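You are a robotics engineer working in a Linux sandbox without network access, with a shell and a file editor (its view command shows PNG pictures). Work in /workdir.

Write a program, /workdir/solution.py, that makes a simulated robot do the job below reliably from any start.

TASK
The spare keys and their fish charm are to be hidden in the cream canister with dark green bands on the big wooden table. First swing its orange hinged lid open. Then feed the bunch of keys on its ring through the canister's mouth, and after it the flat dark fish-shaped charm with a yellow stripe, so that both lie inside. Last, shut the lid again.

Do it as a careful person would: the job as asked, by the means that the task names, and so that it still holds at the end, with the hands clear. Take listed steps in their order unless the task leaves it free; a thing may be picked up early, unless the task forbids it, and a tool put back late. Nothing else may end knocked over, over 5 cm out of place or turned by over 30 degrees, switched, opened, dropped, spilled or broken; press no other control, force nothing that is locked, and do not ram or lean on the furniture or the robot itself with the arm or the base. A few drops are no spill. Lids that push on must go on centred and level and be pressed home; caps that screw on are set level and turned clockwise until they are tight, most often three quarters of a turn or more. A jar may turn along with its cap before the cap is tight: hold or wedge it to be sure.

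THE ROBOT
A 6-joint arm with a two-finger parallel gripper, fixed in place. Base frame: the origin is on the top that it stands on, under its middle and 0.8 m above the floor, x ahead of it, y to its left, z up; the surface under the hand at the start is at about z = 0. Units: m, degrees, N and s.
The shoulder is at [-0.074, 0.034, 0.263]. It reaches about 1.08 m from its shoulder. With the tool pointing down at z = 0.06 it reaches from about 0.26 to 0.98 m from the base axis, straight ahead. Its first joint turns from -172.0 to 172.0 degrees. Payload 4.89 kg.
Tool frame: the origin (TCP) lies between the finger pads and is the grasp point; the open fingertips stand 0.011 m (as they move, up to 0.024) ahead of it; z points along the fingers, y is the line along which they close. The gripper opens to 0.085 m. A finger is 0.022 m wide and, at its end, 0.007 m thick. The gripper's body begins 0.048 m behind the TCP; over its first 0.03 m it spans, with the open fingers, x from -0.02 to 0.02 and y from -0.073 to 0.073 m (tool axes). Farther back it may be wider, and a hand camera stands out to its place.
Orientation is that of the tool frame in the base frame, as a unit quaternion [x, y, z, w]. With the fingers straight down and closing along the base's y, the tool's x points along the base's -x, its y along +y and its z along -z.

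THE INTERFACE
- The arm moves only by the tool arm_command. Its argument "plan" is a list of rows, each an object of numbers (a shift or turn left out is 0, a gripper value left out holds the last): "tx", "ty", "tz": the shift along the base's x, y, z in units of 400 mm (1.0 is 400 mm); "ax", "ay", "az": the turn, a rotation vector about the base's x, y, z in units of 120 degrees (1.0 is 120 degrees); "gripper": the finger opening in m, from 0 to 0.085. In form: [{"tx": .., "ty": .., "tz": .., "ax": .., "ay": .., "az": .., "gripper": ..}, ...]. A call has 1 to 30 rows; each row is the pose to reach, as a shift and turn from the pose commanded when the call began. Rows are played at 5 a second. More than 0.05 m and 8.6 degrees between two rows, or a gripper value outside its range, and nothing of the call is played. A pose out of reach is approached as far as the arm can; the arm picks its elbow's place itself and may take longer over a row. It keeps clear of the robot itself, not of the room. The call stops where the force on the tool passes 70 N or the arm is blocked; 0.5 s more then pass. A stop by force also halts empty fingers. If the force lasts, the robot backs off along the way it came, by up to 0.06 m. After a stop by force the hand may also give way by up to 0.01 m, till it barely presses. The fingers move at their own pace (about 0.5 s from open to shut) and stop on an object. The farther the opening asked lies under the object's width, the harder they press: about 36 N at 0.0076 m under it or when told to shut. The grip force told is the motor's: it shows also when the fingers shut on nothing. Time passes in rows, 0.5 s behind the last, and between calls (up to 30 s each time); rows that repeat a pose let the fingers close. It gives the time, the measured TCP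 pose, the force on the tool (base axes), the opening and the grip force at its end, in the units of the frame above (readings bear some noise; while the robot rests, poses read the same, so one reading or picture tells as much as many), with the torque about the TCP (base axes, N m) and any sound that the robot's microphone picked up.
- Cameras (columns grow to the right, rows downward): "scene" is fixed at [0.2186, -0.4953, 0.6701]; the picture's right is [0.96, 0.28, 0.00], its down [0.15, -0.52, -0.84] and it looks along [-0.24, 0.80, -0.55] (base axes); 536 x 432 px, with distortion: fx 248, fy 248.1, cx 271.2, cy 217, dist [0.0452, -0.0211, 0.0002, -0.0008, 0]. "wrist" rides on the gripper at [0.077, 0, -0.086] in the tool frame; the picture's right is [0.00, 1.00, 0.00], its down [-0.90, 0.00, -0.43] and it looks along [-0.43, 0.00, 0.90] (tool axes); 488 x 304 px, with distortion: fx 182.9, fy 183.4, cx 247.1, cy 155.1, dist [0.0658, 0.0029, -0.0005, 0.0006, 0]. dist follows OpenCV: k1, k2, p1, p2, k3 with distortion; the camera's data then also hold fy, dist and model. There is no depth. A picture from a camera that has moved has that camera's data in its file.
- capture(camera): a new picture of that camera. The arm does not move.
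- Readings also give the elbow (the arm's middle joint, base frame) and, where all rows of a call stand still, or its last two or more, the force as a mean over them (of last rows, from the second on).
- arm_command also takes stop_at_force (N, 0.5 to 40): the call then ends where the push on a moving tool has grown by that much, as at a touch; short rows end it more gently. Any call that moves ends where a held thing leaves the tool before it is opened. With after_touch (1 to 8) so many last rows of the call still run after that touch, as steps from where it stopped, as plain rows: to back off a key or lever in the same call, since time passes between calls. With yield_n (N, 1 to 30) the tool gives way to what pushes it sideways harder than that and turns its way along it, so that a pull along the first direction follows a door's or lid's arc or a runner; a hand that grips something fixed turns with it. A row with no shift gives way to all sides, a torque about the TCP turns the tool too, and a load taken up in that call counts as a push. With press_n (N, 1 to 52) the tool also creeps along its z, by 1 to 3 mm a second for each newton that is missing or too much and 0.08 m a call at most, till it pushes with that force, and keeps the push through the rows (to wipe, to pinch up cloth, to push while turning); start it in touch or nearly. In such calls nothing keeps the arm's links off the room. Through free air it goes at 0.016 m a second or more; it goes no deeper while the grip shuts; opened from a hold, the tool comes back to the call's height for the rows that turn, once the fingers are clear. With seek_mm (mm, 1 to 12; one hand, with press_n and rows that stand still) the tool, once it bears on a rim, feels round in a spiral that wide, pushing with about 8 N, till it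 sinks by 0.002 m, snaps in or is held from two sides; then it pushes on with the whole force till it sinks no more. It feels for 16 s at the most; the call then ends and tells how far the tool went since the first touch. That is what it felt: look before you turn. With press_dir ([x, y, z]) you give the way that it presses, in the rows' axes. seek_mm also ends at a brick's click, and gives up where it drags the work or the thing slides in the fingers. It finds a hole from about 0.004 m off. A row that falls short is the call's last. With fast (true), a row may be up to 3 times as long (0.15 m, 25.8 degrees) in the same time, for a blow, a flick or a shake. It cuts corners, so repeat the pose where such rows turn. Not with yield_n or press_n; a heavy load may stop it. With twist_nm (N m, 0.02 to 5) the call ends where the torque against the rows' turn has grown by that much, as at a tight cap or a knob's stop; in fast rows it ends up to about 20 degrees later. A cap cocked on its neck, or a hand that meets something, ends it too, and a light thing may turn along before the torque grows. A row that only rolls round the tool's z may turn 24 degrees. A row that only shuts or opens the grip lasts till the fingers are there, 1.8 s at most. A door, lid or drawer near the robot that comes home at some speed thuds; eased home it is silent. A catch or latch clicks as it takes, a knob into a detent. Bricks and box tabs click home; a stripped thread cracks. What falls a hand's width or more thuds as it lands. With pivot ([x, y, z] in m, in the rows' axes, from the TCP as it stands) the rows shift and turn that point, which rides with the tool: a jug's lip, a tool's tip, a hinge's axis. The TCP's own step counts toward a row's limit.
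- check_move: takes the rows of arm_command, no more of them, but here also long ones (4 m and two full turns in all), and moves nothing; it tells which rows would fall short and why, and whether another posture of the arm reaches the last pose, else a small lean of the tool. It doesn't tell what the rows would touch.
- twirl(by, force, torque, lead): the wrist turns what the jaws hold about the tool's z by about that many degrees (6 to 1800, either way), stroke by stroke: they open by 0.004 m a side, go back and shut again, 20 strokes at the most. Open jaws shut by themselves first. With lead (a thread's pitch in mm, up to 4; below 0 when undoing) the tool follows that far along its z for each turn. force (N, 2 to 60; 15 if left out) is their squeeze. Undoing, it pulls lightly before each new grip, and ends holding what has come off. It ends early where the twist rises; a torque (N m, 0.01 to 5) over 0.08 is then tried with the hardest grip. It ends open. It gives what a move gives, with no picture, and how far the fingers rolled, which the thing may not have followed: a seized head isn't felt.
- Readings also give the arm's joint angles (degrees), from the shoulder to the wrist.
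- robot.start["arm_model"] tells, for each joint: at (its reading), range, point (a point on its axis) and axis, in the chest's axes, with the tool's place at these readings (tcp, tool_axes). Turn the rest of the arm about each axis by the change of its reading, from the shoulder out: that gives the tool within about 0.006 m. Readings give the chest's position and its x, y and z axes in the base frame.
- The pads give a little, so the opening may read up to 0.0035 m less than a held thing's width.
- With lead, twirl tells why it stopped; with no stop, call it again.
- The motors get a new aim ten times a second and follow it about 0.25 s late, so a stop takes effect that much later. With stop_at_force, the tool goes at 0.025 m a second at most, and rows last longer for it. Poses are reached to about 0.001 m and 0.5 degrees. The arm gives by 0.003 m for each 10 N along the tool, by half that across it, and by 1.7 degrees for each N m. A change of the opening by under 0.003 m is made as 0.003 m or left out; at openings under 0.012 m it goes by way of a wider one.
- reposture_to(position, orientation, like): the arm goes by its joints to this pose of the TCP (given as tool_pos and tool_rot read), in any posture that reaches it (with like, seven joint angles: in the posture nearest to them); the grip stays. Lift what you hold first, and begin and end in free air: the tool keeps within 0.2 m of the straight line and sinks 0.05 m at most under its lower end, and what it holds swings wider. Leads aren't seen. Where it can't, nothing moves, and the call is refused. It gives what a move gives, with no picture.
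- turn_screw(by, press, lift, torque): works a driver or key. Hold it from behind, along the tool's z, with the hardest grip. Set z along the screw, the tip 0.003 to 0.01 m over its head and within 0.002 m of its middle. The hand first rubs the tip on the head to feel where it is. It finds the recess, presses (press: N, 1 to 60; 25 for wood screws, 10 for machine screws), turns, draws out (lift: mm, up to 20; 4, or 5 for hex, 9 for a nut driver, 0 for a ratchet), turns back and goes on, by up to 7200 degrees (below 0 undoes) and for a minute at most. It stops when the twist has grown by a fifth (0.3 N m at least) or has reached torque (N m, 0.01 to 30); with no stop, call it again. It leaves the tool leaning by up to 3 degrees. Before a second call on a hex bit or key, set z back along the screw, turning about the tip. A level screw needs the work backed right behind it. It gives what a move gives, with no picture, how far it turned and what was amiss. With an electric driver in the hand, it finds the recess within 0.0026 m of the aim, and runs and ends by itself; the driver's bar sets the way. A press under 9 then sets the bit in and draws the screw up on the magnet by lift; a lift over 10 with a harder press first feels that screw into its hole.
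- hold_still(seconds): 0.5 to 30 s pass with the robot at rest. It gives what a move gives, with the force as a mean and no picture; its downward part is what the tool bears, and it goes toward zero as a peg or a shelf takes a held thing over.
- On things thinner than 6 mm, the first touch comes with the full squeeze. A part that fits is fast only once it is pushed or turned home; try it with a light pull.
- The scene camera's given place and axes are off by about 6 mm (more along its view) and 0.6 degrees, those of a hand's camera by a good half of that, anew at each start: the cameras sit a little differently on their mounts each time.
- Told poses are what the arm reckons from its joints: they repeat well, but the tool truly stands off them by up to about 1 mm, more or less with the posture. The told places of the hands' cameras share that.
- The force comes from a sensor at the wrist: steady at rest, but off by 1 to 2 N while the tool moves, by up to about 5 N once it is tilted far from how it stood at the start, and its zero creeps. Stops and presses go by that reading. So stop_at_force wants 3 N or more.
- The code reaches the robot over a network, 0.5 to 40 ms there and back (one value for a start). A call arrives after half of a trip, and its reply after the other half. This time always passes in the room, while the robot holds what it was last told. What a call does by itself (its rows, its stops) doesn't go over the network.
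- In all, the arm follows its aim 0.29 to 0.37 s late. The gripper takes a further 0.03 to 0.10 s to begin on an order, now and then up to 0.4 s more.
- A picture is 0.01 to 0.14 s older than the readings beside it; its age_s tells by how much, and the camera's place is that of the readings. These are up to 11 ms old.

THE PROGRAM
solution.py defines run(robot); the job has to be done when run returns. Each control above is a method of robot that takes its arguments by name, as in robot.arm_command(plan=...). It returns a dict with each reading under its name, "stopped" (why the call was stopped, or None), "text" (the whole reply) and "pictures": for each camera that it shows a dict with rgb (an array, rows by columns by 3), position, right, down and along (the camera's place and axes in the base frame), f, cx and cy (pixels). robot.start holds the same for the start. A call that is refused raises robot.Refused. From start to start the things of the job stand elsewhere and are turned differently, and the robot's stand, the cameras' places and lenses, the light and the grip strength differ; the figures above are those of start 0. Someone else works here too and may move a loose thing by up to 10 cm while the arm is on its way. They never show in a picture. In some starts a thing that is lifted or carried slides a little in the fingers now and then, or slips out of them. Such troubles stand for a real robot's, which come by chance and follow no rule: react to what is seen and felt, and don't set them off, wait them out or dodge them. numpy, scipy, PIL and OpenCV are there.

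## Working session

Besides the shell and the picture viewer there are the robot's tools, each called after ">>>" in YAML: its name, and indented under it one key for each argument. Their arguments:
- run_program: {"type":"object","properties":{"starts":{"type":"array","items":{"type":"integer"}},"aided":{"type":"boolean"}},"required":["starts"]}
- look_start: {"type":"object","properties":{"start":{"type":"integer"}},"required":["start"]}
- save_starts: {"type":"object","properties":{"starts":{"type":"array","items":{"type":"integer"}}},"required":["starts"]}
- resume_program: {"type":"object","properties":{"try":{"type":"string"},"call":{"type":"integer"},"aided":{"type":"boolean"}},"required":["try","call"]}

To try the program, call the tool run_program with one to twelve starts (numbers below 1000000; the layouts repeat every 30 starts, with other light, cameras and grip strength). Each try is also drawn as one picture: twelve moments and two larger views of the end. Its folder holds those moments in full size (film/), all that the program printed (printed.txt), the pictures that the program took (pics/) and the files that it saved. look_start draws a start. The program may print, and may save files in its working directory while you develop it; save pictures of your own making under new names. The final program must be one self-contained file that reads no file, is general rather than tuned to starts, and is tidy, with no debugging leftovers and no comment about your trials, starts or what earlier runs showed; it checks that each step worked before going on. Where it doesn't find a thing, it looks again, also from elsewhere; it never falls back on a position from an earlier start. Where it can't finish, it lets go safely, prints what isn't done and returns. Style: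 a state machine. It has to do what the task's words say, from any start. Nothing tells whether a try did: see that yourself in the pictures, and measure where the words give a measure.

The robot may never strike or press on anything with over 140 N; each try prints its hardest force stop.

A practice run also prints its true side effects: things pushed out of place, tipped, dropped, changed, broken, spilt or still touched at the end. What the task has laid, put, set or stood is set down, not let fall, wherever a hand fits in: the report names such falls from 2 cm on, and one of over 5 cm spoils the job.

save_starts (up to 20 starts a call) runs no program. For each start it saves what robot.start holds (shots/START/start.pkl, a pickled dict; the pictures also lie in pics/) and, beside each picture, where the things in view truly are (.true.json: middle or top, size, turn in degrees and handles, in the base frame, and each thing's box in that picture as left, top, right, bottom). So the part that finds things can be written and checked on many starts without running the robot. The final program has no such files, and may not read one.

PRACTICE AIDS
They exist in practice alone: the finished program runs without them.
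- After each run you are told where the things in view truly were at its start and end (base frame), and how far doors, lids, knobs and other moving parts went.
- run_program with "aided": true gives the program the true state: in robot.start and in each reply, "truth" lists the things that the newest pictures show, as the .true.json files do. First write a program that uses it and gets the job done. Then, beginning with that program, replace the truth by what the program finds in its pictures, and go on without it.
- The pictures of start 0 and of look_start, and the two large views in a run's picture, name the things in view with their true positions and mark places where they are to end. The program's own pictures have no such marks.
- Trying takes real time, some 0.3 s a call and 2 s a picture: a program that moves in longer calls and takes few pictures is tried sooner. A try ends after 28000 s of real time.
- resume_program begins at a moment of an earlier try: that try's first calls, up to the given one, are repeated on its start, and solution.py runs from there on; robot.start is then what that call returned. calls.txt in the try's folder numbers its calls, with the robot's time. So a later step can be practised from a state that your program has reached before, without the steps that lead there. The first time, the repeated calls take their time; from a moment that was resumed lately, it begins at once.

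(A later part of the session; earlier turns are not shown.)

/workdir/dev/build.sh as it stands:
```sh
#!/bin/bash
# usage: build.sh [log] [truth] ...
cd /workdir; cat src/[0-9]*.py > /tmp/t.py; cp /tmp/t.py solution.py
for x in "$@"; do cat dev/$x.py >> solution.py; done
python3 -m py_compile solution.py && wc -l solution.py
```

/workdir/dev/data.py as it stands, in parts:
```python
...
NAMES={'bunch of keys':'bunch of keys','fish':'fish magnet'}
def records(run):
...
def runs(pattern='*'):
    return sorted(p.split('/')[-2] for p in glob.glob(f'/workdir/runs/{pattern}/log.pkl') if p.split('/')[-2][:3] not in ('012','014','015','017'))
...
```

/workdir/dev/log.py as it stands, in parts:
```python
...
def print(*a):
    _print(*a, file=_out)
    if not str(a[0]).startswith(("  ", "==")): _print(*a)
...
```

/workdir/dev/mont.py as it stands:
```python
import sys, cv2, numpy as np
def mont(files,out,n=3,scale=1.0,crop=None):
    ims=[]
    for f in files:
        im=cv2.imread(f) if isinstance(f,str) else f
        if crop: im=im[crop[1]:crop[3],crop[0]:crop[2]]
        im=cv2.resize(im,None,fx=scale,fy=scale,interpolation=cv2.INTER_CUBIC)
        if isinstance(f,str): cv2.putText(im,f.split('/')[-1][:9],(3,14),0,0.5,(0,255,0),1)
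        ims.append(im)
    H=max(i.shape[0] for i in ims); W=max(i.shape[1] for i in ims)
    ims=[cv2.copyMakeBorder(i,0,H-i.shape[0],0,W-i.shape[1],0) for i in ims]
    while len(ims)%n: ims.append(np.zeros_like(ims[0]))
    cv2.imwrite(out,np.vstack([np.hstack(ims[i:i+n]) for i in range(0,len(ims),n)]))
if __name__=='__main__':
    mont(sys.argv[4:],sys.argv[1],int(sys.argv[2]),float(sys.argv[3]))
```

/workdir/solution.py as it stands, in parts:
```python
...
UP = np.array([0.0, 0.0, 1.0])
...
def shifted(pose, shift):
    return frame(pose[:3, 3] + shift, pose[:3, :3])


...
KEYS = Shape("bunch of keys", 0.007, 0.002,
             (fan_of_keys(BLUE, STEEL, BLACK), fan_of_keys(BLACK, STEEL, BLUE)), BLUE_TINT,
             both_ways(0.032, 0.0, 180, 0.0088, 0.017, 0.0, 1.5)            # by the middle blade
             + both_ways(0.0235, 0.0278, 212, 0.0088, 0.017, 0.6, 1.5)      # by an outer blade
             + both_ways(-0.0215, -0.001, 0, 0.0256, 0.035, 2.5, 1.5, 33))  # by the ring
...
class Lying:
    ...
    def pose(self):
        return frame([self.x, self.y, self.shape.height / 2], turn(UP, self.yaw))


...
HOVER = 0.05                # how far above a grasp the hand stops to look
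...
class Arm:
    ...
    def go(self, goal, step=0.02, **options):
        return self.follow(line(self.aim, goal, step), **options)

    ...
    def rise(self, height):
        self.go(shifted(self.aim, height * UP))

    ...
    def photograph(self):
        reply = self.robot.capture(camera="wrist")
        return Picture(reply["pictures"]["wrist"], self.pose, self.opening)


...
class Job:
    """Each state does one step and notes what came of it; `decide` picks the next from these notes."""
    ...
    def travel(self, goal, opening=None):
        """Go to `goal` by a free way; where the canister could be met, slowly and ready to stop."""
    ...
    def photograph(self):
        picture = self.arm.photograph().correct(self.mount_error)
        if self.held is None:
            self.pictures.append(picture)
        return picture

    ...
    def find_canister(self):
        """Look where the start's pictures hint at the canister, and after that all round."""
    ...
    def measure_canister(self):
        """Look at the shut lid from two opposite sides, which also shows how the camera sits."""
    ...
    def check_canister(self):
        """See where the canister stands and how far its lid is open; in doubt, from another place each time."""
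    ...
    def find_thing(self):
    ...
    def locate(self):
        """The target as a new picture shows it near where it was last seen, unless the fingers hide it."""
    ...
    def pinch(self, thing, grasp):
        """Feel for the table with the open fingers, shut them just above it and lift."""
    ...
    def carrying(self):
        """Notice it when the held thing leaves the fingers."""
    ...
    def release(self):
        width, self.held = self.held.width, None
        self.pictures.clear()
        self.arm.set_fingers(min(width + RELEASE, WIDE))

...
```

View /workdir/pics/show208.png

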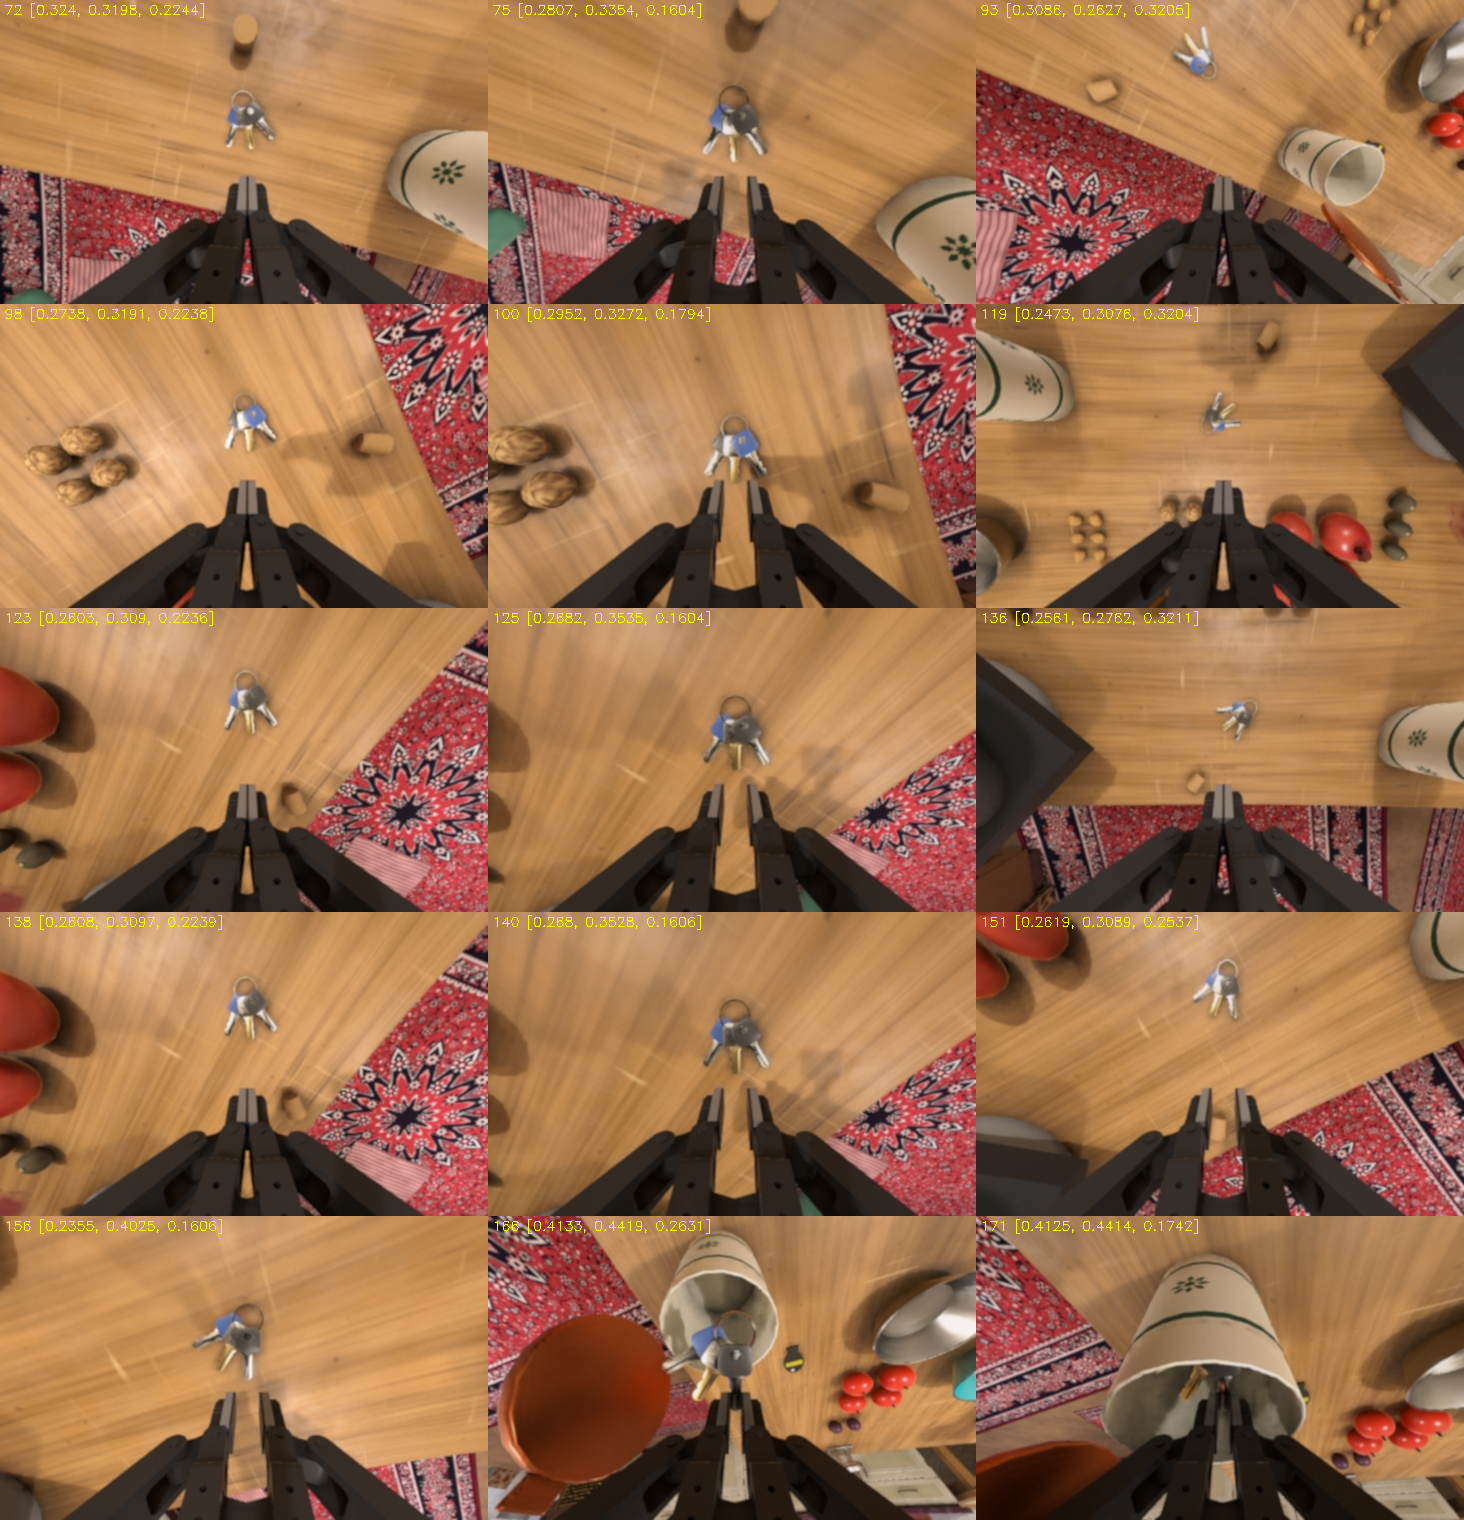

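View /workdir/pics/show206.png

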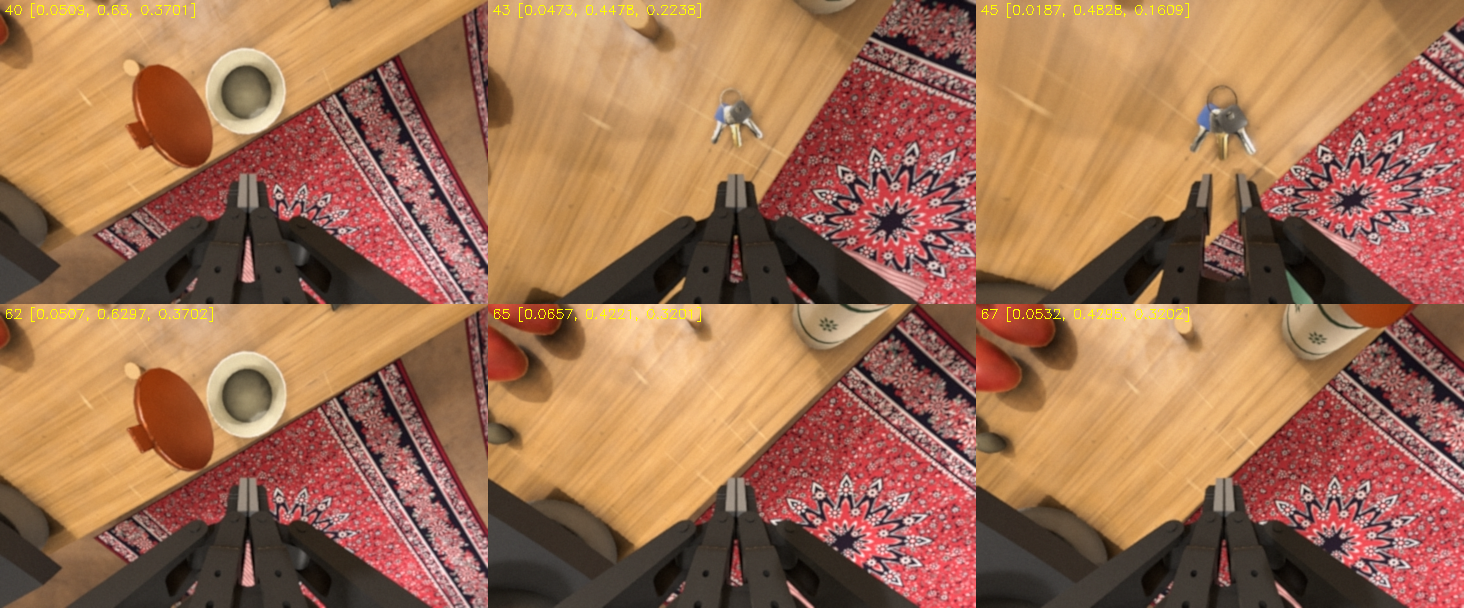

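```bash
cd /workdir; cat > dev/exp_slide.py <<'E'
import sys,re; sys.path.insert(0,'/workdir/dev')
from data import *
for run in runs('02[569]*')+runs('03[01]*'):
    L=open(f'/workdir/runs/{run}/log.txt').read().split('\n'); R=records(run)
    slips=sum('slipped' in l for l in L); s=run+' slips %d'%slips
    grasps=[(i,l.split()) for i,l in enumerate(L) if l.startswith('      grasp')]
    for name,tn in NAMES.items():
        F=[r for r in R if r['state']=='feed' and r['held']==name and tn in r['T']]
        if not F: s+=' | -'; continue
        li=[i for i,l in enumerate(L) if l.startswith('   pic %d '%F[0]['n'])][0]; g=[x for i,x in grasps if i<li][-1]
        s+=' | %s g%s t%s'%(name[:4],g[1],g[5])
        for r in F[:1]+F[-1:]:
            c=(np.array(r['T'][tn]['centre'])-r['tool'][:3,3])@r['tool'][:3,:3]
            s+=' (%.0f %.0f %.0f) op %.1f'%(*(c*1000),r['opening']*1000)
    print(s)
E
python3 dev/exp_slide.py
```

```text
025_start62 slips 0 | bunc g0.032 t-9 (36 -0 17) op 8.8 (36 -0 17) op 8.8 | fish g-0.005 t9 (10 1 23) op 39.2 (10 1 23) op 39.2
025_start63 slips 1 | bunc g0.032 t0 (31 -1 22) op 8.5 (31 -1 21) op 8.5 | fish g-0.005 t0 (7 -0 20) op 39.3 (7 -1 19) op 39.3
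025_start76 slips 1 | bunc g0.032 t0 (32 -0 22) op 8.8 (32 -0 22) op 8.3 | fish g-0.005 t-12 (8 0 21) op 39.3 (9 -0 21) op 39.3
025_start78 slips 0 | bunc g0.032 t0 (34 0 24) op 8.4 (33 0 24) op 8.4 | fish g-0.005 t6 (4 -0 22) op 39.1 (4 -1 22) op 39.1
025_start86 slips 0 | bunc g0.032 t0 (32 -0 23) op 8.3 (32 0 23) op 8.3 | fish g-0.005 t0 (-3 -1 20) op 39.6 (-4 -1 20) op 39.6
025_start87 slips 0 | bunc g0.032 t-6 (33 -1 20) op 8.4 (32 -1 20) op 8.4 | fish g-0.005 t-24 (11 -1 19) op 39.5 (10 -0 19) op 39.5
026_start60 slips 0 | bunc g0.032 t-12 (39 1 15) op 8.4 (39 0 15) op 8.4 | fish g-0.005 t0 (8 -0 20) op 39.2 (7 -0 19) op 39.2
026_start61 slips 0 | bunc g0.032 t0 (31 0 21) op 8.4 (31 0 22) op 8.4 | fish g-0.005 t3 (3 1 21) op 39.2 (4 -0 21) op 39.2
026_start64 slips 0 | bunc g0.032 t0 (32 -0 21) op 8.5 (33 -1 21) op 8.5 | fish g-0.005 t-21 (13 -0 18) op 39.2 (13 -0 18) op 39.2
026_start65 slips 0 | bunc g0.032 t0 (33 -0 21) op 8.4 (32 0 21) op 8.4 | fish g-0.005 t0 (7 0 19) op 39.3 (7 -0 19) op 39.3
026_start66 slips 1 | bunc g0.032 t0 (33 0 22) op 8.5 (34 -0 22) op 8.5 | fish g-0.005 t0 (6 0 19) op 39.2 (7 -0 20) op 39.2
026_start67 slips 0 | bunc g0.0205 t0 (32 -11 22) op 8.4 (33 -11 22) op 8.4 | fish g-0.005 t0 (4 1 21) op 39.2 (4 1 20) op 39.2
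026_start68 slips 0 | bunc g0.032 t0 (33 1 22) op 8.7 (33 0 22) op 8.4 | fish g-0.005 t-21 (11 1 19) op 39.5 (11 1 20) op 39.5
026_start69 slips 0 | bunc g0.032 t0 (34 0 21) op 8.4 (34 1 22) op 8.4 | fish g-0.005 t0 (5 0 20) op 39.3 (5 0 20) op 39.3
026_start70 slips 0 | bunc g0.032 t0 (34 0 24) op 8.3 (34 1 23) op 8.3 | fish g0.029 t-33 (-15 -0 38) op 27.2 (-15 -0 38) op 27.2
026_start71 slips 0 | bunc g0.0205 t0 (33 -11 22) op 8.3 (33 -11 22) op 8.3 | fish g-0.005 t0 (5 1 20) op 39.3 (5 0 19) op 39.3
026_start72 slips 0 | bunc g0.032 t57 (7 1 51) op 8.3 (7 2 51) op 8.3 | fish g-0.005 t18 (2 -2 24) op 41.1 (3 -1 24) op 41.1
026_start73 slips 0 | bunc g0.0205 t0 (30 -10 22) op 8.4 (30 -11 22) op 8.4 | fish g-0.005 t3 (9 1 21) op 39.1 (9 0 21) op 39.1
029_start74 slips 0 | bunc g0.032 t0 (31 1 22) op 8.3 (31 0 22) op 8.3 | fish g-0.005 t0 (8 0 20) op 39.2 (8 1 20) op 39.2
029_start75 slips 0 | bunc g0.032 t0 (32 0 21) op 8.3 (32 0 22) op 8.3 | fish g-0.005 t6 (6 -0 23) op 39.3 (6 1 22) op 39.3
029_start77 slips 0 | bunc g0.032 t0 (32 -0 22) op 8.4 (32 1 21) op 8.4 | fish g-0.005 t0 (6 -0 19) op 39.2 (6 -0 20) op 39.2
029_start79 slips 0 | bunc g0.032 t0 (33 1 21) op 8.3 (33 0 22) op 8.3 | fish g-0.005 t0 (4 0 20) op 39.2 (4 0 19) op 39.2
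029_start80 slips 0 | bunc g0.032 t0 (32 -1 23) op 8.4 (33 -0 24) op 8.4 | fish g-0.005 t9 (3 1 21) op 39.2 (3 1 22) op 39.2
029_start81 slips 0 | bunc g0.032 t0 (32 -0 22) op 8.3 (32 1 21) op 8.3 | fish g-0.005 t12 (3 2 23) op 40.8 (3 2 23) op 40.8
029_start82 slips 0 | bunc g0.0205 t0 (31 -11 22) op 8.4 (31 -11 21) op 8.4 | fish g-0.005 t0 (7 0 20) op 39.1 (6 0 21) op 39.1
029_start83 slips 0 | bunc g0.032 t0 (33 1 23) op 8.3 (34 1 22) op 8.3 | fish g-0.005 t0 (7 1 20) op 39.3 (7 0 20) op 39.3
029_start84 slips 1 | bunc g0.032 t0 (33 0 23) op 8.4 (33 1 24) op 8.4 | fish g-0.005 t0 (7 1 21) op 39.2 (7 0 20) op 39.2
029_start85 slips 0 | bunc g0.032 t0 (32 1 22) op 8.5 (32 1 22) op 8.5 | fish g-0.005 t0 (5 0 20) op 39.2 (5 0 20) op 39.2
029_start88 slips 3 | bunc g0.032 t6 (29 -0 28) op 8.3 (29 0 28) op 8.3 | fish g-0.005 t9 (3 0 22) op 39.3 (3 -0 22) op 39.3
029_start89 slips 0 | bunc g0.0205 t0 (29 -11 23) op 8.5 (29 -11 23) op 8.5 | fish g-0.005 t3 (3 1 20) op 39.1 (3 -0 20) op 39.1
030_start18 slips 1 | bunc g0.032 t0 (31 1 24) op 8.5 (31 -0 23) op 8.5 | fish g-0.005 t3 (-3 0 21) op 39.2 (-4 -0 21) op 39.2
030_start19 slips 0 | bunc g0.0205 t0 (32 -10 22) op 8.5 (32 -10 22) op 8.5 | fish g-0.005 t0 (6 -0 21) op 39.2 (6 1 21) op 39.2
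030_start56 slips 1 | - | -
030_start63 slips 1 | bunc g0.032 t0 (32 0 23) op 8.5 (33 -0 24) op 8.5 | fish g-0.005 t0 (6 -0 20) op 39.3 (9 0 20) op 39.3
030_start66 slips 2 | bunc g0.0205 t0 (33 -12 24) op 8.5 (32 -12 23) op 8.5 | fish g-0.005 t0 (6 -0 20) op 39.2 (7 1 20) op 39.2
030_start76 slips 1 | bunc g0.032 t0 (33 -0 22) op 8.8 (32 -1 22) op 8.3 | fish g-0.005 t-12 (16 0 21) op 39.3 (15 -0 21) op 39.3
030_start84 slips 0 | bunc g0.0205 t0 (31 -11 25) op 8.4 (32 -10 25) op 8.4 | fish g-0.005 t0 (6 1 21) op 39.2 (10 1 21) op 39.2
030_start88 slips 0 | bunc g0.0205 t0 (32 -10 23) op 8.3 (32 -10 23) op 8.3 | fish g-0.005 t9 (3 1 22) op 39.3 (2 0 21) op 39.3
031_start116 slips 0 | bunc g0.032 t0 (32 0 22) op 8.3 (31 1 22) op 8.3 | fish g-0.005 t0 (-2 -0 20) op 39.5 (-2 -0 19) op 39.5
031_start56 slips 0 | bunc g0.032 t0 (32 1 26) op 8.4 (32 0 26) op 8.4 | fish g-0.005 t0 (-3 -2 19) op 40.0 (-3 -2 19) op 40.0
031_start90 slips 1 | bunc g0.032 t-12 (39 -0 18) op 8.4 (40 1 17) op 8.4 | fish g-0.005 t0 (9 -1 19) op 39.2 (9 0 19) op 39.2
031_start91 slips 0 | bunc g0.032 t0 (33 0 22) op 8.3 (33 0 22) op 8.3 | fish g-0.005 t3 (5 -0 20) op 39.3 (5 0 20) op 39.3
031_start92 slips 0 | bunc g0.0205 t-6 (34 -11 22) op 8.4 (34 -11 21) op 8.4 | fish g-0.005 t0 (5 0 20) op 39.3 (5 0 19) op 39.3
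031_start93 slips 1 | bunc g0.032 t0 (33 1 21) op 8.6 (32 0 22) op 8.6 | fish g-0.005 t0 (10 -0 20) op 39.4 (15 -1 21) op 39.4
031_start94 slips 0 | bunc g0.032 t0 (33 0 23) op 8.8 (33 1 22) op 8.5 | fish g-0.005 t0 (4 1 21) op 39.3 (5 1 21) op 39.3
031_start95 slips 0 | bunc g0.032 t0 (33 -0 22) op 8.8 (33 0 22) op 8.5 | fish g-0.005 t-18 (11 -0 20) op 39.1 (10 -0 20) op 39.1
031_start96 slips 0 | bunc g0.032 t0 (30 -0 21) op 8.3 (30 0 22) op 8.3 | fish g-0.005 t0 (6 -1 19) op 39.3 (5 -0 20) op 39.3
031_start97 slips 0 | bunc g0.0205 t0 (30 -11 22) op 8.6 (30 -10 22) op 8.6 | fish g-0.005 t0 (8 -0 20) op 39.4 (8 0 20) op 39.4
031_start98 slips 0 | bunc g0.0205 t0 (30 -11 22) op 8.4 (31 -11 22) op 8.4 | fish g-0.005 t-21 (12 2 19) op 39.9 (12 1 19) op 39.9
031_start99 slips 0 | bunc g0.0205 t0 (30 -10 22) op 8.4 (30 -10 22) op 8.4 | fish g-0.005 t0 (5 0 20) op 39.1 (5 1 20) op 39.1
```

```bash
cd /workdir; ls dev; tail -45 runs/028_start70/solution.py; grep -v "^  \|^==" runs/028_start70/log.txt runs/028_start61/log.txt runs/027*/log.txt | cut -c1-160
```

```text
base.py
brief.py
build.sh
cal.pkl
data.py
exp1.py
exp_head.py
exp_keys.py
exp_lift.py
exp_route.py
exp_slide.py
exp_slip.py
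hard.pkl
inside.py
layouts.py
log.py
mont.py
ref_fish.npy
ref_keys.npy
showpics.py
sim2.py
sim3.py
sim4.py
sim5.py
sim_moved.py
test_can.py
test_find.py
test_fit.py
truth.py
verify.py
vis.py
Job.__init__ = _init2

def _spy(name, show):
    f = globals()[name]
    def g(*a, **k):
        r = f(*a, **k); print("     ", name, show(r)); return r
    globals()[name] = g
_c = lambda c: c and "%.4f %.4f yaw %.1f lid %.1f" % (c.x, c.y, c.yaw / DEG, c.angle / DEG)
for _n in ("spot_canister", "follow_canister", "survey_canister"): _spy(_n, _c)
_spy("measure_shut_canister", lambda r: r and (_c(r[0]), r[1] * 1000))
_spy("find", lambda t: t and "%s %.4f %.4f yaw %.1f face %d" % (t.shape.name, t.x, t.y, t.yaw / DEG, t.face))
_spy("mark_shift", lambda r: None if r is None else np.round(1000 * r, 1))
_pinch = Job.pinch
def _pinch2(self, thing, grasp):
    print("      grasp", grasp.grip.x, grasp.grip.y, round(grasp.grip.yaw / DEG), "tilt", round(grasp.tilt / DEG), "cost %.2f" % grasp.cost); _pinch(self, thing, grasp)
Job.pinch = _pinch2


def run(robot):
    job = Job(robot)
    job.find_canister(); job.measure_canister(); job.target = KEYS; job.find_thing()
    ring = lambda yaw, x=-0.0215: Grip(x, -0.001, yaw * DEG, 0.0256, 0.035, 0)
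    for name, grip, tilt in [("ring", ring(0), 21), ("ring", ring(0), 30), ("ring", ring(0), 39), ("ring", ring(0), 48), ("ring", ring(180), -21), ("ring", ring(180), -33),
                             ("ring25", ring(0, -0.025), 12), ("ring25", ring(0, -0.025), 24), ("ring", ring(180), 21), ("ring30", ring(0, -0.030), 0)]:
        try:
            while not job.can_checked:
                with suppress(Setback): job.check_canister()
            if KEYS not in job.lying: job.find_thing()
            thing = job.lying[KEYS]; spot = thing.pose[:3, 3]
            grasp = job.planner.grasp(thing, job.can, grip, tilt * DEG)
            if grasp is None: print(name, round(grip.yaw / DEG), tilt, "no room"); continue
            job.move_over(spot, 0.22, spot + circle(0.05, count=8), job.planner.linkage.postures(grasp.pose)[ROLL])
            thing = job.locate()
            grasp = job.planner.grasp(thing, job.can, grip, tilt * DEG)
            if grasp is None: print(name, round(grip.yaw / DEG), tilt, "no room"); continue
            job.travel(shifted(grasp.pose, HOVER * UP), grip.opening)
            job.pinch(thing, grasp)
            held = job.held
            with job.carrying():
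                job.arm.go(shifted(job.arm.aim, [0, 0, 0.02]), 0.04); job.arm.go(shifted(job.arm.aim, [0, 0, -0.02]), 0.04)
            T = job.photograph().truth.get("bunch of keys")
            print(name, round(grip.yaw / DEG), tilt, "HELD w %.1f" % (1000 * job.arm.opening), T and (np.round(1000 * (np.array(T["centre"]) - thing.pose[:3, 3])), round(wrap(T["yaw"] * DEG - thing.yaw) / DEG), T["tilt"]))
            job.arm.go(shifted(held.pose, 0.002 * UP), 0.01); job.release(); job.arm.rise(HOVER); job.lying[KEYS] = thing
        except Setback as e:
            print(name, round(grip.yaw / DEG), tilt, "FAIL", e)
runs/028_start70/log.txt:MOVED call 17 t 37 find_thing bunch of keys [0.51, 0.353] 158.0 -> [0.514, 0.35] 146.0 tool [0.53 0.36 0.03] [0.53 0.36 0.03]
runs/028_start70/log.txt:ring 0 21 FAIL the fingers missed the bunch of keys
runs/028_start70/log.txt:MOVED call 26 t 52 find_thing bunch of keys [0.514, 0.351] 146.0 -> [0.513, 0.358] 128.0 tool [0.53 0.34 0.03] [0.53 0.34 0.03]
runs/028_start70/log.txt:ring 0 30 HELD w 24.8 (array([-0.,  9., 47.]), -21, 6)
runs/028_start70/log.txt:MOVED call 41 t 72 find_thing bunch of keys [0.514, 0.359] 127.0 -> [0.515, 0.365] 113.0 tool [0.53 0.34 0.03] [0.53 0.34 0.03]
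runs/028_start70/log.txt:ring 0 39 HELD w 25.2 (array([ 1.,  6., 50.]), -16, 3)
runs/028_start70/log.txt:MOVED call 56 t 95 find_thing bunch of keys [0.514, 0.366] 113.0 -> [0.516, 0.371] 102.0 tool [0.53 0.34 0.02] [0.53 0.34 0.03]
runs/028_start70/log.txt:ring 0 48 HELD w 25.7 (array([ 4.,  5., 50.]), -13, 3)
runs/028_start70/log.txt:MOVED call 72 t 123 find_thing bunch of keys [0.517, 0.372] 102.0 -> [0.513, 0.371] 82.0 tool [0.52 0.35 0.03] [0.52 0.35 0.03]
runs/028_start70/log.txt:MOVED call 73 t 124 find_thing bunch of keys [0.513, 0.371] 82.0 -> [0.502, 0.367] 82.0 tool [0.52 0.35 0.03] [0.52 0.35 0.03]
runs/028_start70/log.txt:ring 180 -21 FAIL the fingers missed the bunch of keys
runs/028_start70/log.txt:MOVED call 83 t 144 find_thing bunch of keys [0.502, 0.368] 83.0 -> [0.507, 0.37] 66.0 tool [0.5  0.34 0.03] [0.5  0.34 0.03]
runs/028_start70/log.txt:ring 180 -33 HELD w 25.2 (array([ 6.,  2., 52.]), -18, 4)
runs/028_start70/log.txt:MOVED call 99 t 170 find_thing bunch of keys [0.508, 0.37] 67.0 -> [0.481, 0.384] 124.0 tool [0.5  0.35 0.03] [0.5  0.35 0.03]
runs/028_start70/log.txt:MOVED call 100 t 171 find_thing bunch of keys [0.481, 0.384] 124.0 -> [0.466, 0.391] 121.0 tool [0.5  0.35 0.03] [0.5  0.35 0.03]
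runs/028_start70/log.txt:ring25 0 12 FAIL the fingers missed the bunch of keys
runs/028_start70/log.txt:MOVED call 109 t 186 find_thing bunch of keys [0.466, 0.392] 121.0 -> [0.469, 0.396] 106.0 tool [0.48 0.37 0.03] [0.48 0.37 0.03]
runs/028_start70/log.txt:ring25 0 24 FAIL the bunch of keys slipped out of the fingers
runs/028_start70/log.txt:MOVED call 124 t 215 find_thing bunch of keys [0.468, 0.404] 109.0 -> [0.47, 0.411] 96.0 tool [0.48 0.38 0.03] [0.48 0.38 0.03]
runs/028_start70/log.txt:ring 180 21 HELD w 25.2 (array([ 3.,  6., 50.]), -15, 1)
runs/028_start70/log.txt:MOVED call 141 t 242 find_thing bunch of keys [0.471, 0.411] 96.0 -> [0.475, 0.415] 81.0 tool [0.48 0.38 0.02] [0.47 0.38 0.03]
runs/028_start70/log.txt:MOVED call 144 t 246 find_thing bunch of keys [0.491, 0.384] 145.0 -> [0.512, 0.394] 144.0 tool [0.47 0.38 0.1 ] [0.47 0.38 0.09]
runs/028_start70/log.txt:ring30 0 0 FAIL the bunch of keys slipped out of the fingers
runs/028_start61/log.txt:MOVED call 11 t 29 find_thing bunch of keys [0.267, -0.448] -4.0 -> [0.316, -0.471] -11.0 tool [ 0.21 -0.45  0.12] [ 0.24 -0.45  0.08]
runs/028_start61/log.txt:ring 0 21 FAIL the fingers missed the bunch of keys
runs/028_start61/log.txt:MOVED call 28 t 58 find_thing bunch of keys [0.316, -0.471] -11.0 -> [0.319, -0.477] -26.0 tool [ 0.29 -0.47  0.03] [ 0.29 -0.47  0.03]
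runs/028_start61/log.txt:ring 0 30 HELD w 25.2 (array([ 4., -6., 50.]), -16, 4)
runs/028_start61/log.txt:MOVED call 44 t 81 find_thing bunch of keys [0.319, -0.477] -26.0 -> [0.32, -0.481] -38.0 tool [ 0.29 -0.47  0.03] [ 0.29 -0.46  0.03]
runs/028_start61/log.txt:ring 0 39 HELD w 25.6 (array([ 1., -5., 50.]), -13, 5)
runs/028_start61/log.txt:ring 0 48 FAIL something holds the arm back
runs/028_start61/log.txt:MOVED call 76 t 136 find_thing bunch of keys [0.319, -0.482] -38.0 -> [0.324, -0.481] -58.0 tool [ 0.3  -0.47  0.03] [ 0.3  -0.47  0.03
runs/028_start61/log.txt:MOVED call 77 t 137 find_thing bunch of keys [0.324, -0.481] -58.0 -> [0.334, -0.467] -59.0 tool [ 0.3  -0.47  0.03] [ 0.3  -0.47  0.03
runs/028_start61/log.txt:ring 180 -21 FAIL the fingers missed the bunch of keys
runs/028_start61/log.txt:MOVED call 92 t 167 find_thing bunch of keys [0.333, -0.468] -59.0 -> [0.332, -0.473] -71.0 tool [ 0.32 -0.45  0.03] [ 0.32 -0.45  0.03
runs/028_start61/log.txt:ring 180 -33 HELD w 25.2 (array([-1., -6., 50.]), -13, 6)
runs/028_start61/log.txt:ring25 0 12 no room
runs/028_start61/log.txt:ring25 0 24 no room
runs/028_start61/log.txt:ring 180 21 HELD w 26.0 (array([-1., -4., 50.]), -7, 0)
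runs/028_start61/log.txt:ring30 0 0 no room
runs/027_start68/log.txt:MOVED call 11 t 30 find_thing bunch of keys [0.356, 0.357] -160.0 -> [0.412, 0.392] -145.0 tool [0.3  0.34 0.12] [0.36 0.36 0.07]
runs/027_start68/log.txt:head 180 0 FAIL the fingers missed the bunch of keys
runs/027_start68/log.txt:MOVED call 28 t 60 find_thing bunch of keys [0.412, 0.392] -145.0 -> [0.407, 0.401] -147.0 tool [0.41 0.4  0.02] [0.42 0.4  0.03]
runs/027_start68/log.txt:head 0 0 FAIL the fingers missed the bunch of keys
runs/027_start68/log.txt:MOVED call 40 t 83 find_thing bunch of keys [0.406, 0.402] -145.0 -> [0.4, 0.409] -144.0 tool [0.41 0.41 0.02] [0.41 0.41 0.03]
runs/027_start68/log.txt:head 0 24 FAIL the fingers missed the bunch of keys
runs/027_start68/log.txt:head 180 -24 no room
runs/027_start68/log.txt:head 180 24 no room
runs/027_start68/log.txt:head 0 45 no room
runs/027_start68/log.txt:head 180 45 no room
runs/027_start68/log.txt:low 148 0 FAIL the fingers missed the bunch of keys
runs/027_start68/log.txt:blade 180 24 no room
runs/027_start68/log.txt:blade 180 -24 no room
runs/027_start68/log.txt:blade 180 42 no room
runs/027_start68/log.txt:outer 212 24 HELD w 8.7 (array([ 1., -1., 49.]), -2, 0)
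runs/027_start68/log.txt:outer 212 -24 HELD w 8.7 (array([ 2., -1., 50.]), -2, 0)
runs/027_start73/log.txt:head 180 0 no room
runs/027_start73/log.txt:head 0 0 no room
runs/027_start73/log.txt:head 0 24 no room
runs/027_start73/log.txt:head 180 -24 no room
runs/027_start73/log.txt:head 180 24 no room
runs/027_start73/log.txt:MOVED call 9 t 22 find_thing tea canister [0.436, 0.433] 34.0 -> [0.468, 0.378] 35.0 tool [0.38 0.45 0.22] [0.42 0.37 0.19]
runs/027_start73/log.txt:head 0 45 FAIL the hand met something on its way
runs/027_start73/log.txt:head 180 45 no room
runs/027_start73/log.txt:low 148 0 no room
runs/027_start73/log.txt:blade 180 24 FAIL the canister is not where it was
runs/027_start73/log.txt:blade 180 -24 no room
runs/027_start73/log.txt:MOVED call 33 t 67 find_thing tea canister [0.468, 0.378] 35.0 -> [0.472, 0.38] 36.0 tool [0.36 0.34 0.08] [0.4  0.34 0.08]
runs/027_start73/log.txt:blade 180 42 HELD w 8.4 (array([-1.,  1., 49.]), -2, 0)
runs/027_start73/log.txt:outer 212 24 HELD w 8.9 (array([-1., -0., 49.]), 0, 0)
runs/027_start73/log.txt:outer 212 -24 no room
```

```bash
cd /workdir; cp solution.py dev/solution_v1.py; cat > dev/exp_hold.py <<'E'


def run(robot):
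    job = Job(robot)
    job.find_canister(); job.measure_canister()
    plan = [(KEYS, KEYS.grips[0], "middle"), (KEYS, KEYS.grips[2], "outer")] * 6
    for shape, grip, name in plan:
        job.target = shape
        for attempt in range(3):
            try:
                while not job.can_checked:
                    with suppress(Setback): job.check_canister()
                if shape not in job.lying: job.find_thing()
                thing = job.lying[shape]; spot = thing.pose[:3, 3]
                grasp = job.planner.grasp(thing, job.can, grip, 0.0)
                if grasp is None: print(name, "no room"); break
                job.travel(shifted(grasp.pose, HOVER * UP), grip.opening)
                thing = job.locate()
                grasp = job.planner.grasp(thing, job.can, grip, 0.0)
                if grasp is None: print(name, "no room"); break
                job.pinch(thing, grasp)
                held = job.held; s = "%s w %.1f force %s" % (name, 1000 * job.arm.opening, _LOG["reply"]["gripper_force"])
                for k in range(3):
                    with job.carrying():
                        job.arm.go(shifted(job.arm.aim, [0, 0, 0.02]), 0.004)
                    T = job.photograph().truth.get("bunch of keys")
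                    s += " | %s %s" % (np.round(1000 * (np.array(T["centre"]) - job.arm.pose[:3, 3]) @ job.arm.pose[:3, :3]), T["tilt"]) if T else " | ?"
                print(s)
                with job.carrying(): job.arm.go(shifted(held.pose, 0.002 * UP), 0.02)
                job.release(); job.arm.rise(HOVER); job.lying[shape] = thing
                break
            except Setback as e:
                print(name, "FAIL", e, "z %.3f" % job.arm.pose[2, 3])
E
dev/build.sh log exp_hold
```

```text
1706 solution.py
```

>>> run_program:
  starts: [208,66,63,64]
  aided: true

```text
start 208: the program ran to its end; ended at 394 s after 263 calls; force stops 0; side effects: none; picture: runs/033_start208/film.png
truly, at the start (base frame, m): tea canister lid middle [0.489, 0.48, 0.134], turned to -0.0 degrees (shut 0.0, open 110.0); bunch of keys middle [0.322, 0.319, 0.003], turned -21.0 degrees; tea canister middle [0.49, 0.479, 0.065], turned -140.0 degrees; fish magnet middle [0.561, 0.561, 0.003], turned -135.0 degrees
truly, at the end (base frame, m): tea canister lid middle [0.489, 0.48, 0.134], turned to -0.0 degrees (shut 0.0, open 110.0); bunch of keys middle [0.356, 0.306, 0.003], turned -88.0 degrees; tea canister middle [0.49, 0.479, 0.065], turned -140.0 degrees; fish magnet middle [0.561, 0.561, 0.003], turned -135.0 degrees; cork middle [0.247, 0.361, 0.015], turned -135.0 degrees; walnut middle [0.207, 0.49, 0.016], turned 168.0 degrees; walnut middle [0.176, 0.459, 0.016], turned -142.0 degrees; walnut middle [0.176, 0.522, 0.016], turned 35.0 degrees; walnut middle [0.145, 0.492, 0.015], turned 58.0 degrees; pomegranate middle [0.036, 0.36, 0.034], turned -66.0 degrees; pomegranate middle [-0.026, 0.298, 0.035], turned 5.0 degrees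; pomegranate middle [-0.027, 0.424, 0.034], turned 81.0 degrees
truly, parts that move: tea canister lid turns from 0 (shut) to 110 (open) degrees: -0 at the start, -0 to -0 on the way, -0 at the end
middle FAIL the bunch of keys slipped out of the fingers z 0.067
middle w 8.4 force 22.3 | [32.  1. 22.] 1 | [32.  1. 22.] 1 | [32.  1. 22.] 1
outer w 8.4 force 22.8 | [ 35. -11.  21.] 0 | [ 35. -11.  21.] 0 | [ 35. -11.  21.] 0
middle w 8.4 force 22.4 | [33.  0. 22.] 0 | [33.  0. 21.] 0 | [33.  0. 22.] 0
MOVED call 79 t 127 find_thing bunch of keys [0.325, 0.317] -31.0 -> [0.347, 0.327] -22.0 tool [0.36 0.33 0.02] [0.36 0.33 0.08]
outer FAIL the bunch of keys slipped out of the fingers z 0.075
outer w 8.4 force 23.1 | [ 35. -11.  22.] 0 | [ 34. -11.  21.] 0 | [ 35. -10.  21.] 0
middle w 8.4 force 22.2 | [33.  0. 21.] 0 | [33.  1. 22.] 0 | [33.  0. 22.] 0
outer w 8.4 force 23.3 | [ 36. -11.  21.] 0 | [ 36. -11.  22.] 0 | [ 36. -11.  21.] 0
middle FAIL the bunch of keys slipped out of the fingers z 0.064
middle w 8.7 force 22.3 | [33.  0. 21.] 0 | [33. -0. 22.] 0 | [33.  0. 22.] 0
outer w 8.4 force 22.9 | [ 35. -11.  21.] 0 | [ 35. -11.  21.] 0 | [ 35. -11.  21.] 0
middle w 8.7 force 22.9 | [33.  1. 22.] 0 | [32.  0. 21.] 0 | [32. -0. 21.] 0
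outer w 8.4 force 22.7 | [ 34. -10.  21.] 0 | [ 35. -11.  21.] 0 | [ 35. -11.  22.] 0
middle w 8.7 force 22.7 | [32.  0. 21.] 0 | [32.  1. 22.] 0 | [32.  1. 22.] 0
outer w 8.4 force 22.8 | [ 35. -11.  22.] 0 | [ 35. -11.  22.] 0 | [ 35. -10.  22.] 0
outer FAIL the bunch of keys slipped out of the fingers z 0.060
outer w 8.4 force 22.9 | [ 35. -11.  22.] 0 | [ 35. -10.  22.] 0 | [ 34. -11.  22.] 0

start 66: the program crashed; ended at 3 s after 2 calls; force stops 0; side effects: none; picture: runs/033_start66/film.png
truly, at the start (base frame, m): tea canister lid middle [0.448, 0.479, 0.134], turned to -0.0 degrees (shut 0.0, open 110.0); bunch of keys middle [0.599, 0.384, 0.003], turned -46.0 degrees; tea canister middle [0.447, 0.479, 0.065], turned 40.0 degrees; fish magnet middle [0.632, 0.561, 0.003], turned -135.0 degrees
truly, at the end (base frame, m): tea canister lid middle [0.448, 0.479, 0.134], turned to -0.0 degrees (shut 0.0, open 110.0); bunch of keys middle [0.599, 0.384, 0.003], turned -46.0 degrees; fish magnet middle [0.632, 0.561, 0.003], turned -135.0 degrees
truly, parts that move: tea canister lid turns from 0 (shut) to 110 (open) degrees: -0 at the start, -0 to -0 on the way, -0 at the end
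Traceback (most recent call last):
  File "solution.py", line 1678, in run
    job.find_canister(); job.measure_canister()
                         ~~~~~~~~~~~~~~~~~~~~^^
  File "solution.py", line 1649, in g
    return f(self)
  File "solution.py", line 1308, in measure_canister
    top = self.can.foot + LID_TOP * UP
          ^^^^^^^^^^^^^
AttributeError: 'NoneType' object has no attribute 'foot'

start 63: the program ran to its end; ended at 378 s after 256 calls; force stops 0; side effects: cork tipped; cork was pushed out of place; picture: runs/033_start63/film.png
truly, at the start (base frame, m): tea canister lid middle [0.579, 0.565, 0.134], turned to -0.0 degrees (shut 0.0, open 110.0); bunch of keys middle [0.262, 0.416, 0.003], turned 23.0 degrees; tea canister middle [0.579, 0.566, 0.065], turned -14.0 degrees; fish magnet middle [0.667, 0.667, 0.003], turned -135.0 degrees; pomegranate middle [0.142, 0.466, 0.034], turned -66.0 degrees; pomegranate middle [0.079, 0.53, 0.034], turned 81.0 degrees; pomegranate middle [0.08, 0.405, 0.035], turned 5.0 degrees; pomegranate middle [0.018, 0.467, 0.034], turned 2.0 degrees; walnut middle [0.251, 0.598, 0.015], turned 58.0 degrees; walnut middle [0.282, 0.565, 0.016], turned -142.0 degrees; dried lime middle [0.011, 0.329, 0.015], turned 68.0 degrees; dried lime middle [-0.021, 0.36, 0.015], turned -73.0 degrees; dried lime middle [0.043, 0.297, 0.015], turned 76.0 degrees; walnut middle [0.282, 0.628, 0.016], turned 35.0 degrees; walnut middle [0.313, 0.596, 0.016], turned 168.0 degrees; cork middle [0.354, 0.467, 0.015], turned -135.0 degrees
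truly, at the end (base frame, m): tea canister lid middle [0.579, 0.565, 0.134], turned to -0.0 degrees (shut 0.0, open 110.0); bunch of keys middle [0.402, 0.397, 0.003], turned -32.0 degrees; tea canister middle [0.579, 0.566, 0.065], turned -14.0 degrees; fish magnet middle [0.667, 0.667, 0.003], turned -135.0 degrees; cork middle [0.416, 0.514, 0.012], turned -26.0 degrees; walnut middle [0.282, 0.565, 0.016], turned -142.0 degrees; walnut middle [0.313, 0.596, 0.016], turned 168.0 degrees; walnut middle [0.251, 0.598, 0.015], turned 58.0 degrees; walnut middle [0.282, 0.628, 0.016], turned 35.0 degrees; pomegranate middle [0.142, 0.466, 0.034], turned -66.0 degrees; shelled walnut middle [0.396, 0.707, 0.006], turned -135.0 degrees; shelled walnut middle [0.421, 0.732, 0.006], turned -135.0 degrees; shelled walnut middle [0.37, 0.732, 0.006], turned -135.0 degrees; shelled walnut middle [0.396, 0.758, 0.006], turned -135.0 degrees; pomegranate middle [0.08, 0.405, 0.035], turned 5.0 degrees; shelled walnut middle [0.345, 0.758, 0.006], turned -135.0 degrees
truly, parts that move: tea canister lid turns from 0 (shut) to 110 (open) degrees: -0 at the start, -0 to -0 on the way, -0 at the end
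middle w 8.8 force 42.7 | [32.  1. 21.] 1 | [32.  1. 21.] 1 | [32.  0. 21.] 1
outer w 8.5 force 42.9 | [ 35. -11.  22.] 0 | [ 34. -11.  22.] 0 | [ 34. -11.  22.] 0
middle w 8.8 force 43.3 | [32. -0. 22.] 0 | [33.  0. 22.] 0 | [32. -0. 21.] 0
MOVED call 66 t 104 find_thing bunch of keys [0.264, 0.412] 16.0 -> [0.266, 0.417] 20.0 tool [0.28 0.45 0.02] [0.28 0.44 0.07]
outer FAIL the bunch of keys slipped out of the fingers z 0.065
MOVED call 76 t 121 find_thing bunch of keys [0.267, 0.417] 20.0 -> [0.278, 0.441] 31.0 tool [0.28 0.45 0.02] [0.28 0.45 0.07]
outer FAIL the bunch of keys slipped out of the fingers z 0.075
MOVED call 86 t 140 find_thing bunch of keys [0.279, 0.441] 31.0 -> [0.281, 0.448] 30.0 tool [0.28 0.48 0.02] [0.28 0.47 0.08]
outer FAIL the bunch of keys slipped out of the fingers z 0.075
middle w 8.8 force 43.3 | [32.  1. 22.] 0 | [32.  0. 22.] 0 | [32.  0. 21.] 0
outer w 8.5 force 42.9 | [ 34. -10.  21.] 0 | [ 33. -11.  21.] 0 | [ 33. -11.  21.] 0
middle w 8.8 force 42.7 | [32.  1. 21.] 0 | [32.  0. 22.] 0 | [32.  0. 21.] 0
outer FAIL the bunch of keys slipped out of the fingers z 0.130
outer FAIL the bunch of keys slipped out of the fingers z 0.063
outer w 8.5 force 42.4 | [ 37. -11.  22.] 180 | [ 37. -11.  21.] 180 | [ 37. -12.  22.] 180
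middle w 8.5 force 42.7 | [35. -0. 21.] 180 | [35. -1. 21.] 180 | [34. -0. 21.] 180
outer w 8.5 force 43.5 | [ 36. -12.  21.] 180 | [ 37. -12.  21.] 180 | [ 37. -12.  22.] 180
middle w 8.8 force 42.8 | [34. -1. 21.] 180 | [34.  0. 21.] 180 | [33. -0. 22.] 180
outer w 8.5 force 42.7 | [ 37. -12.  22.] 180 | [ 37. -12.  22.] 180 | [ 37. -12.  21.] 180

start 64: the program ran to its end; ended at 337 s after 218 calls; force stops 0; side effects: none; picture: runs/033_start64/film.png
truly, at the start (base frame, m): tea canister lid middle [0.126, 0.771, 0.134], turned to -0.0 degrees (shut 0.0, open 110.0); bunch of keys middle [0.091, 0.565, 0.003], turned -34.0 degrees; tea canister middle [0.125, 0.772, 0.065], turned 56.0 degrees; fish magnet middle [0.05, 0.893, 0.003], turned -90.0 degrees; cork middle [-0.03, 0.53, 0.015], turned -90.0 degrees; walnut middle [-0.15, 0.55, 0.016], turned -97.0 degrees; walnut middle [-0.15, 0.593, 0.016], turned -147.0 degrees; walnut middle [-0.195, 0.551, 0.015], turned 103.0 degrees
truly, at the end (base frame, m): tea canister lid middle [0.126, 0.771, 0.134], turned to -0.0 degrees (shut 0.0, open 110.0); bunch of keys middle [0.097, 0.58, 0.003], turned -36.0 degrees; tea canister middle [0.125, 0.772, 0.065], turned 56.0 degrees; fish magnet middle [0.05, 0.893, 0.003], turned -90.0 degrees; cork middle [-0.03, 0.53, 0.015], turned -90.0 degrees; walnut middle [-0.15, 0.593, 0.016], turned -147.0 degrees; walnut middle [-0.15, 0.55, 0.016], turned -97.0 degrees; walnut middle [-0.195, 0.594, 0.016], turned 80.0 degrees; walnut middle [-0.195, 0.551, 0.015], turned 103.0 degrees; shelled walnut middle [-0.17, 0.73, 0.006], turned -90.0 degrees; shelled walnut middle [-0.17, 0.766, 0.006], turned -90.0 degrees; shelled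 walnut middle [-0.206, 0.73, 0.006], turned -90.0 degrees; pomegranate middle [-0.179, 0.38, 0.034], turned -21.0 degrees; shelled walnut middle [-0.206, 0.766, 0.006], turned -90.0 degrees; shelled walnut middle [-0.242, 0.73, 0.006], turned -90.0 degrees; shelled walnut middle [-0.242, 0.766, 0.006], turned -90.0 degrees
truly, parts that move: tea canister lid turns from 0 (shut) to 110 (open) degrees: -0 at the start, -0 to -0 on the way, -0 at the end
middle w 8.8 force 24.8 | [33.  1. 21.] 1 | [33.  1. 21.] 1 | [33.  1. 21.] 1
outer w 8.5 force 24.2 | [ 36. -10.  21.] 1 | [ 36. -10.  20.] 1 | [ 36. -10.  21.] 1
middle w 8.8 force 24.5 | [34.  2. 22.] 0 | [34.  1. 21.] 0 | [34.  1. 21.] 0
outer w 8.5 force 25.0 | [ 35. -10.  22.] 0 | [35. -9. 21.] 0 | [ 35. -10.  22.] 0
middle w 8.8 force 24.7 | [32.  1. 21.] 0 | [33.  1. 21.] 0 | [33.  1. 21.] 0
outer w 8.5 force 25.0 | [ 36. -10.  21.] 0 | [ 36. -10.  20.] 0 | [ 36. -10.  21.] 0
middle w 8.8 force 24.9 | [32.  1. 21.] 1 | [32.  1. 21.] 1 | [32.  1. 21.] 1
outer w 8.5 force 24.3 | [ 35. -10.  22.] 0 | [ 35. -10.  22.] 0 | [ 35. -10.  21.] 0
middle w 8.8 force 24.8 | [33.  1. 22.] 0 | [33.  2. 21.] 0 | [33.  2. 22.] 0
outer w 8.5 force 24.6 | [ 35. -10.  21.] 0 | [ 36. -10.  21.] 0 | [ 36. -10.  21.] 0
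middle w 8.8 force 24.6 | [32.  1. 21.] 0 | [32.  1. 22.] 0 | [32.  1. 22.] 0
outer w 8.5 force 24.6 | [ 36. -10.  20.] 0 | [ 36. -10.  21.] 0 | [ 36. -10.  21.] 0
```

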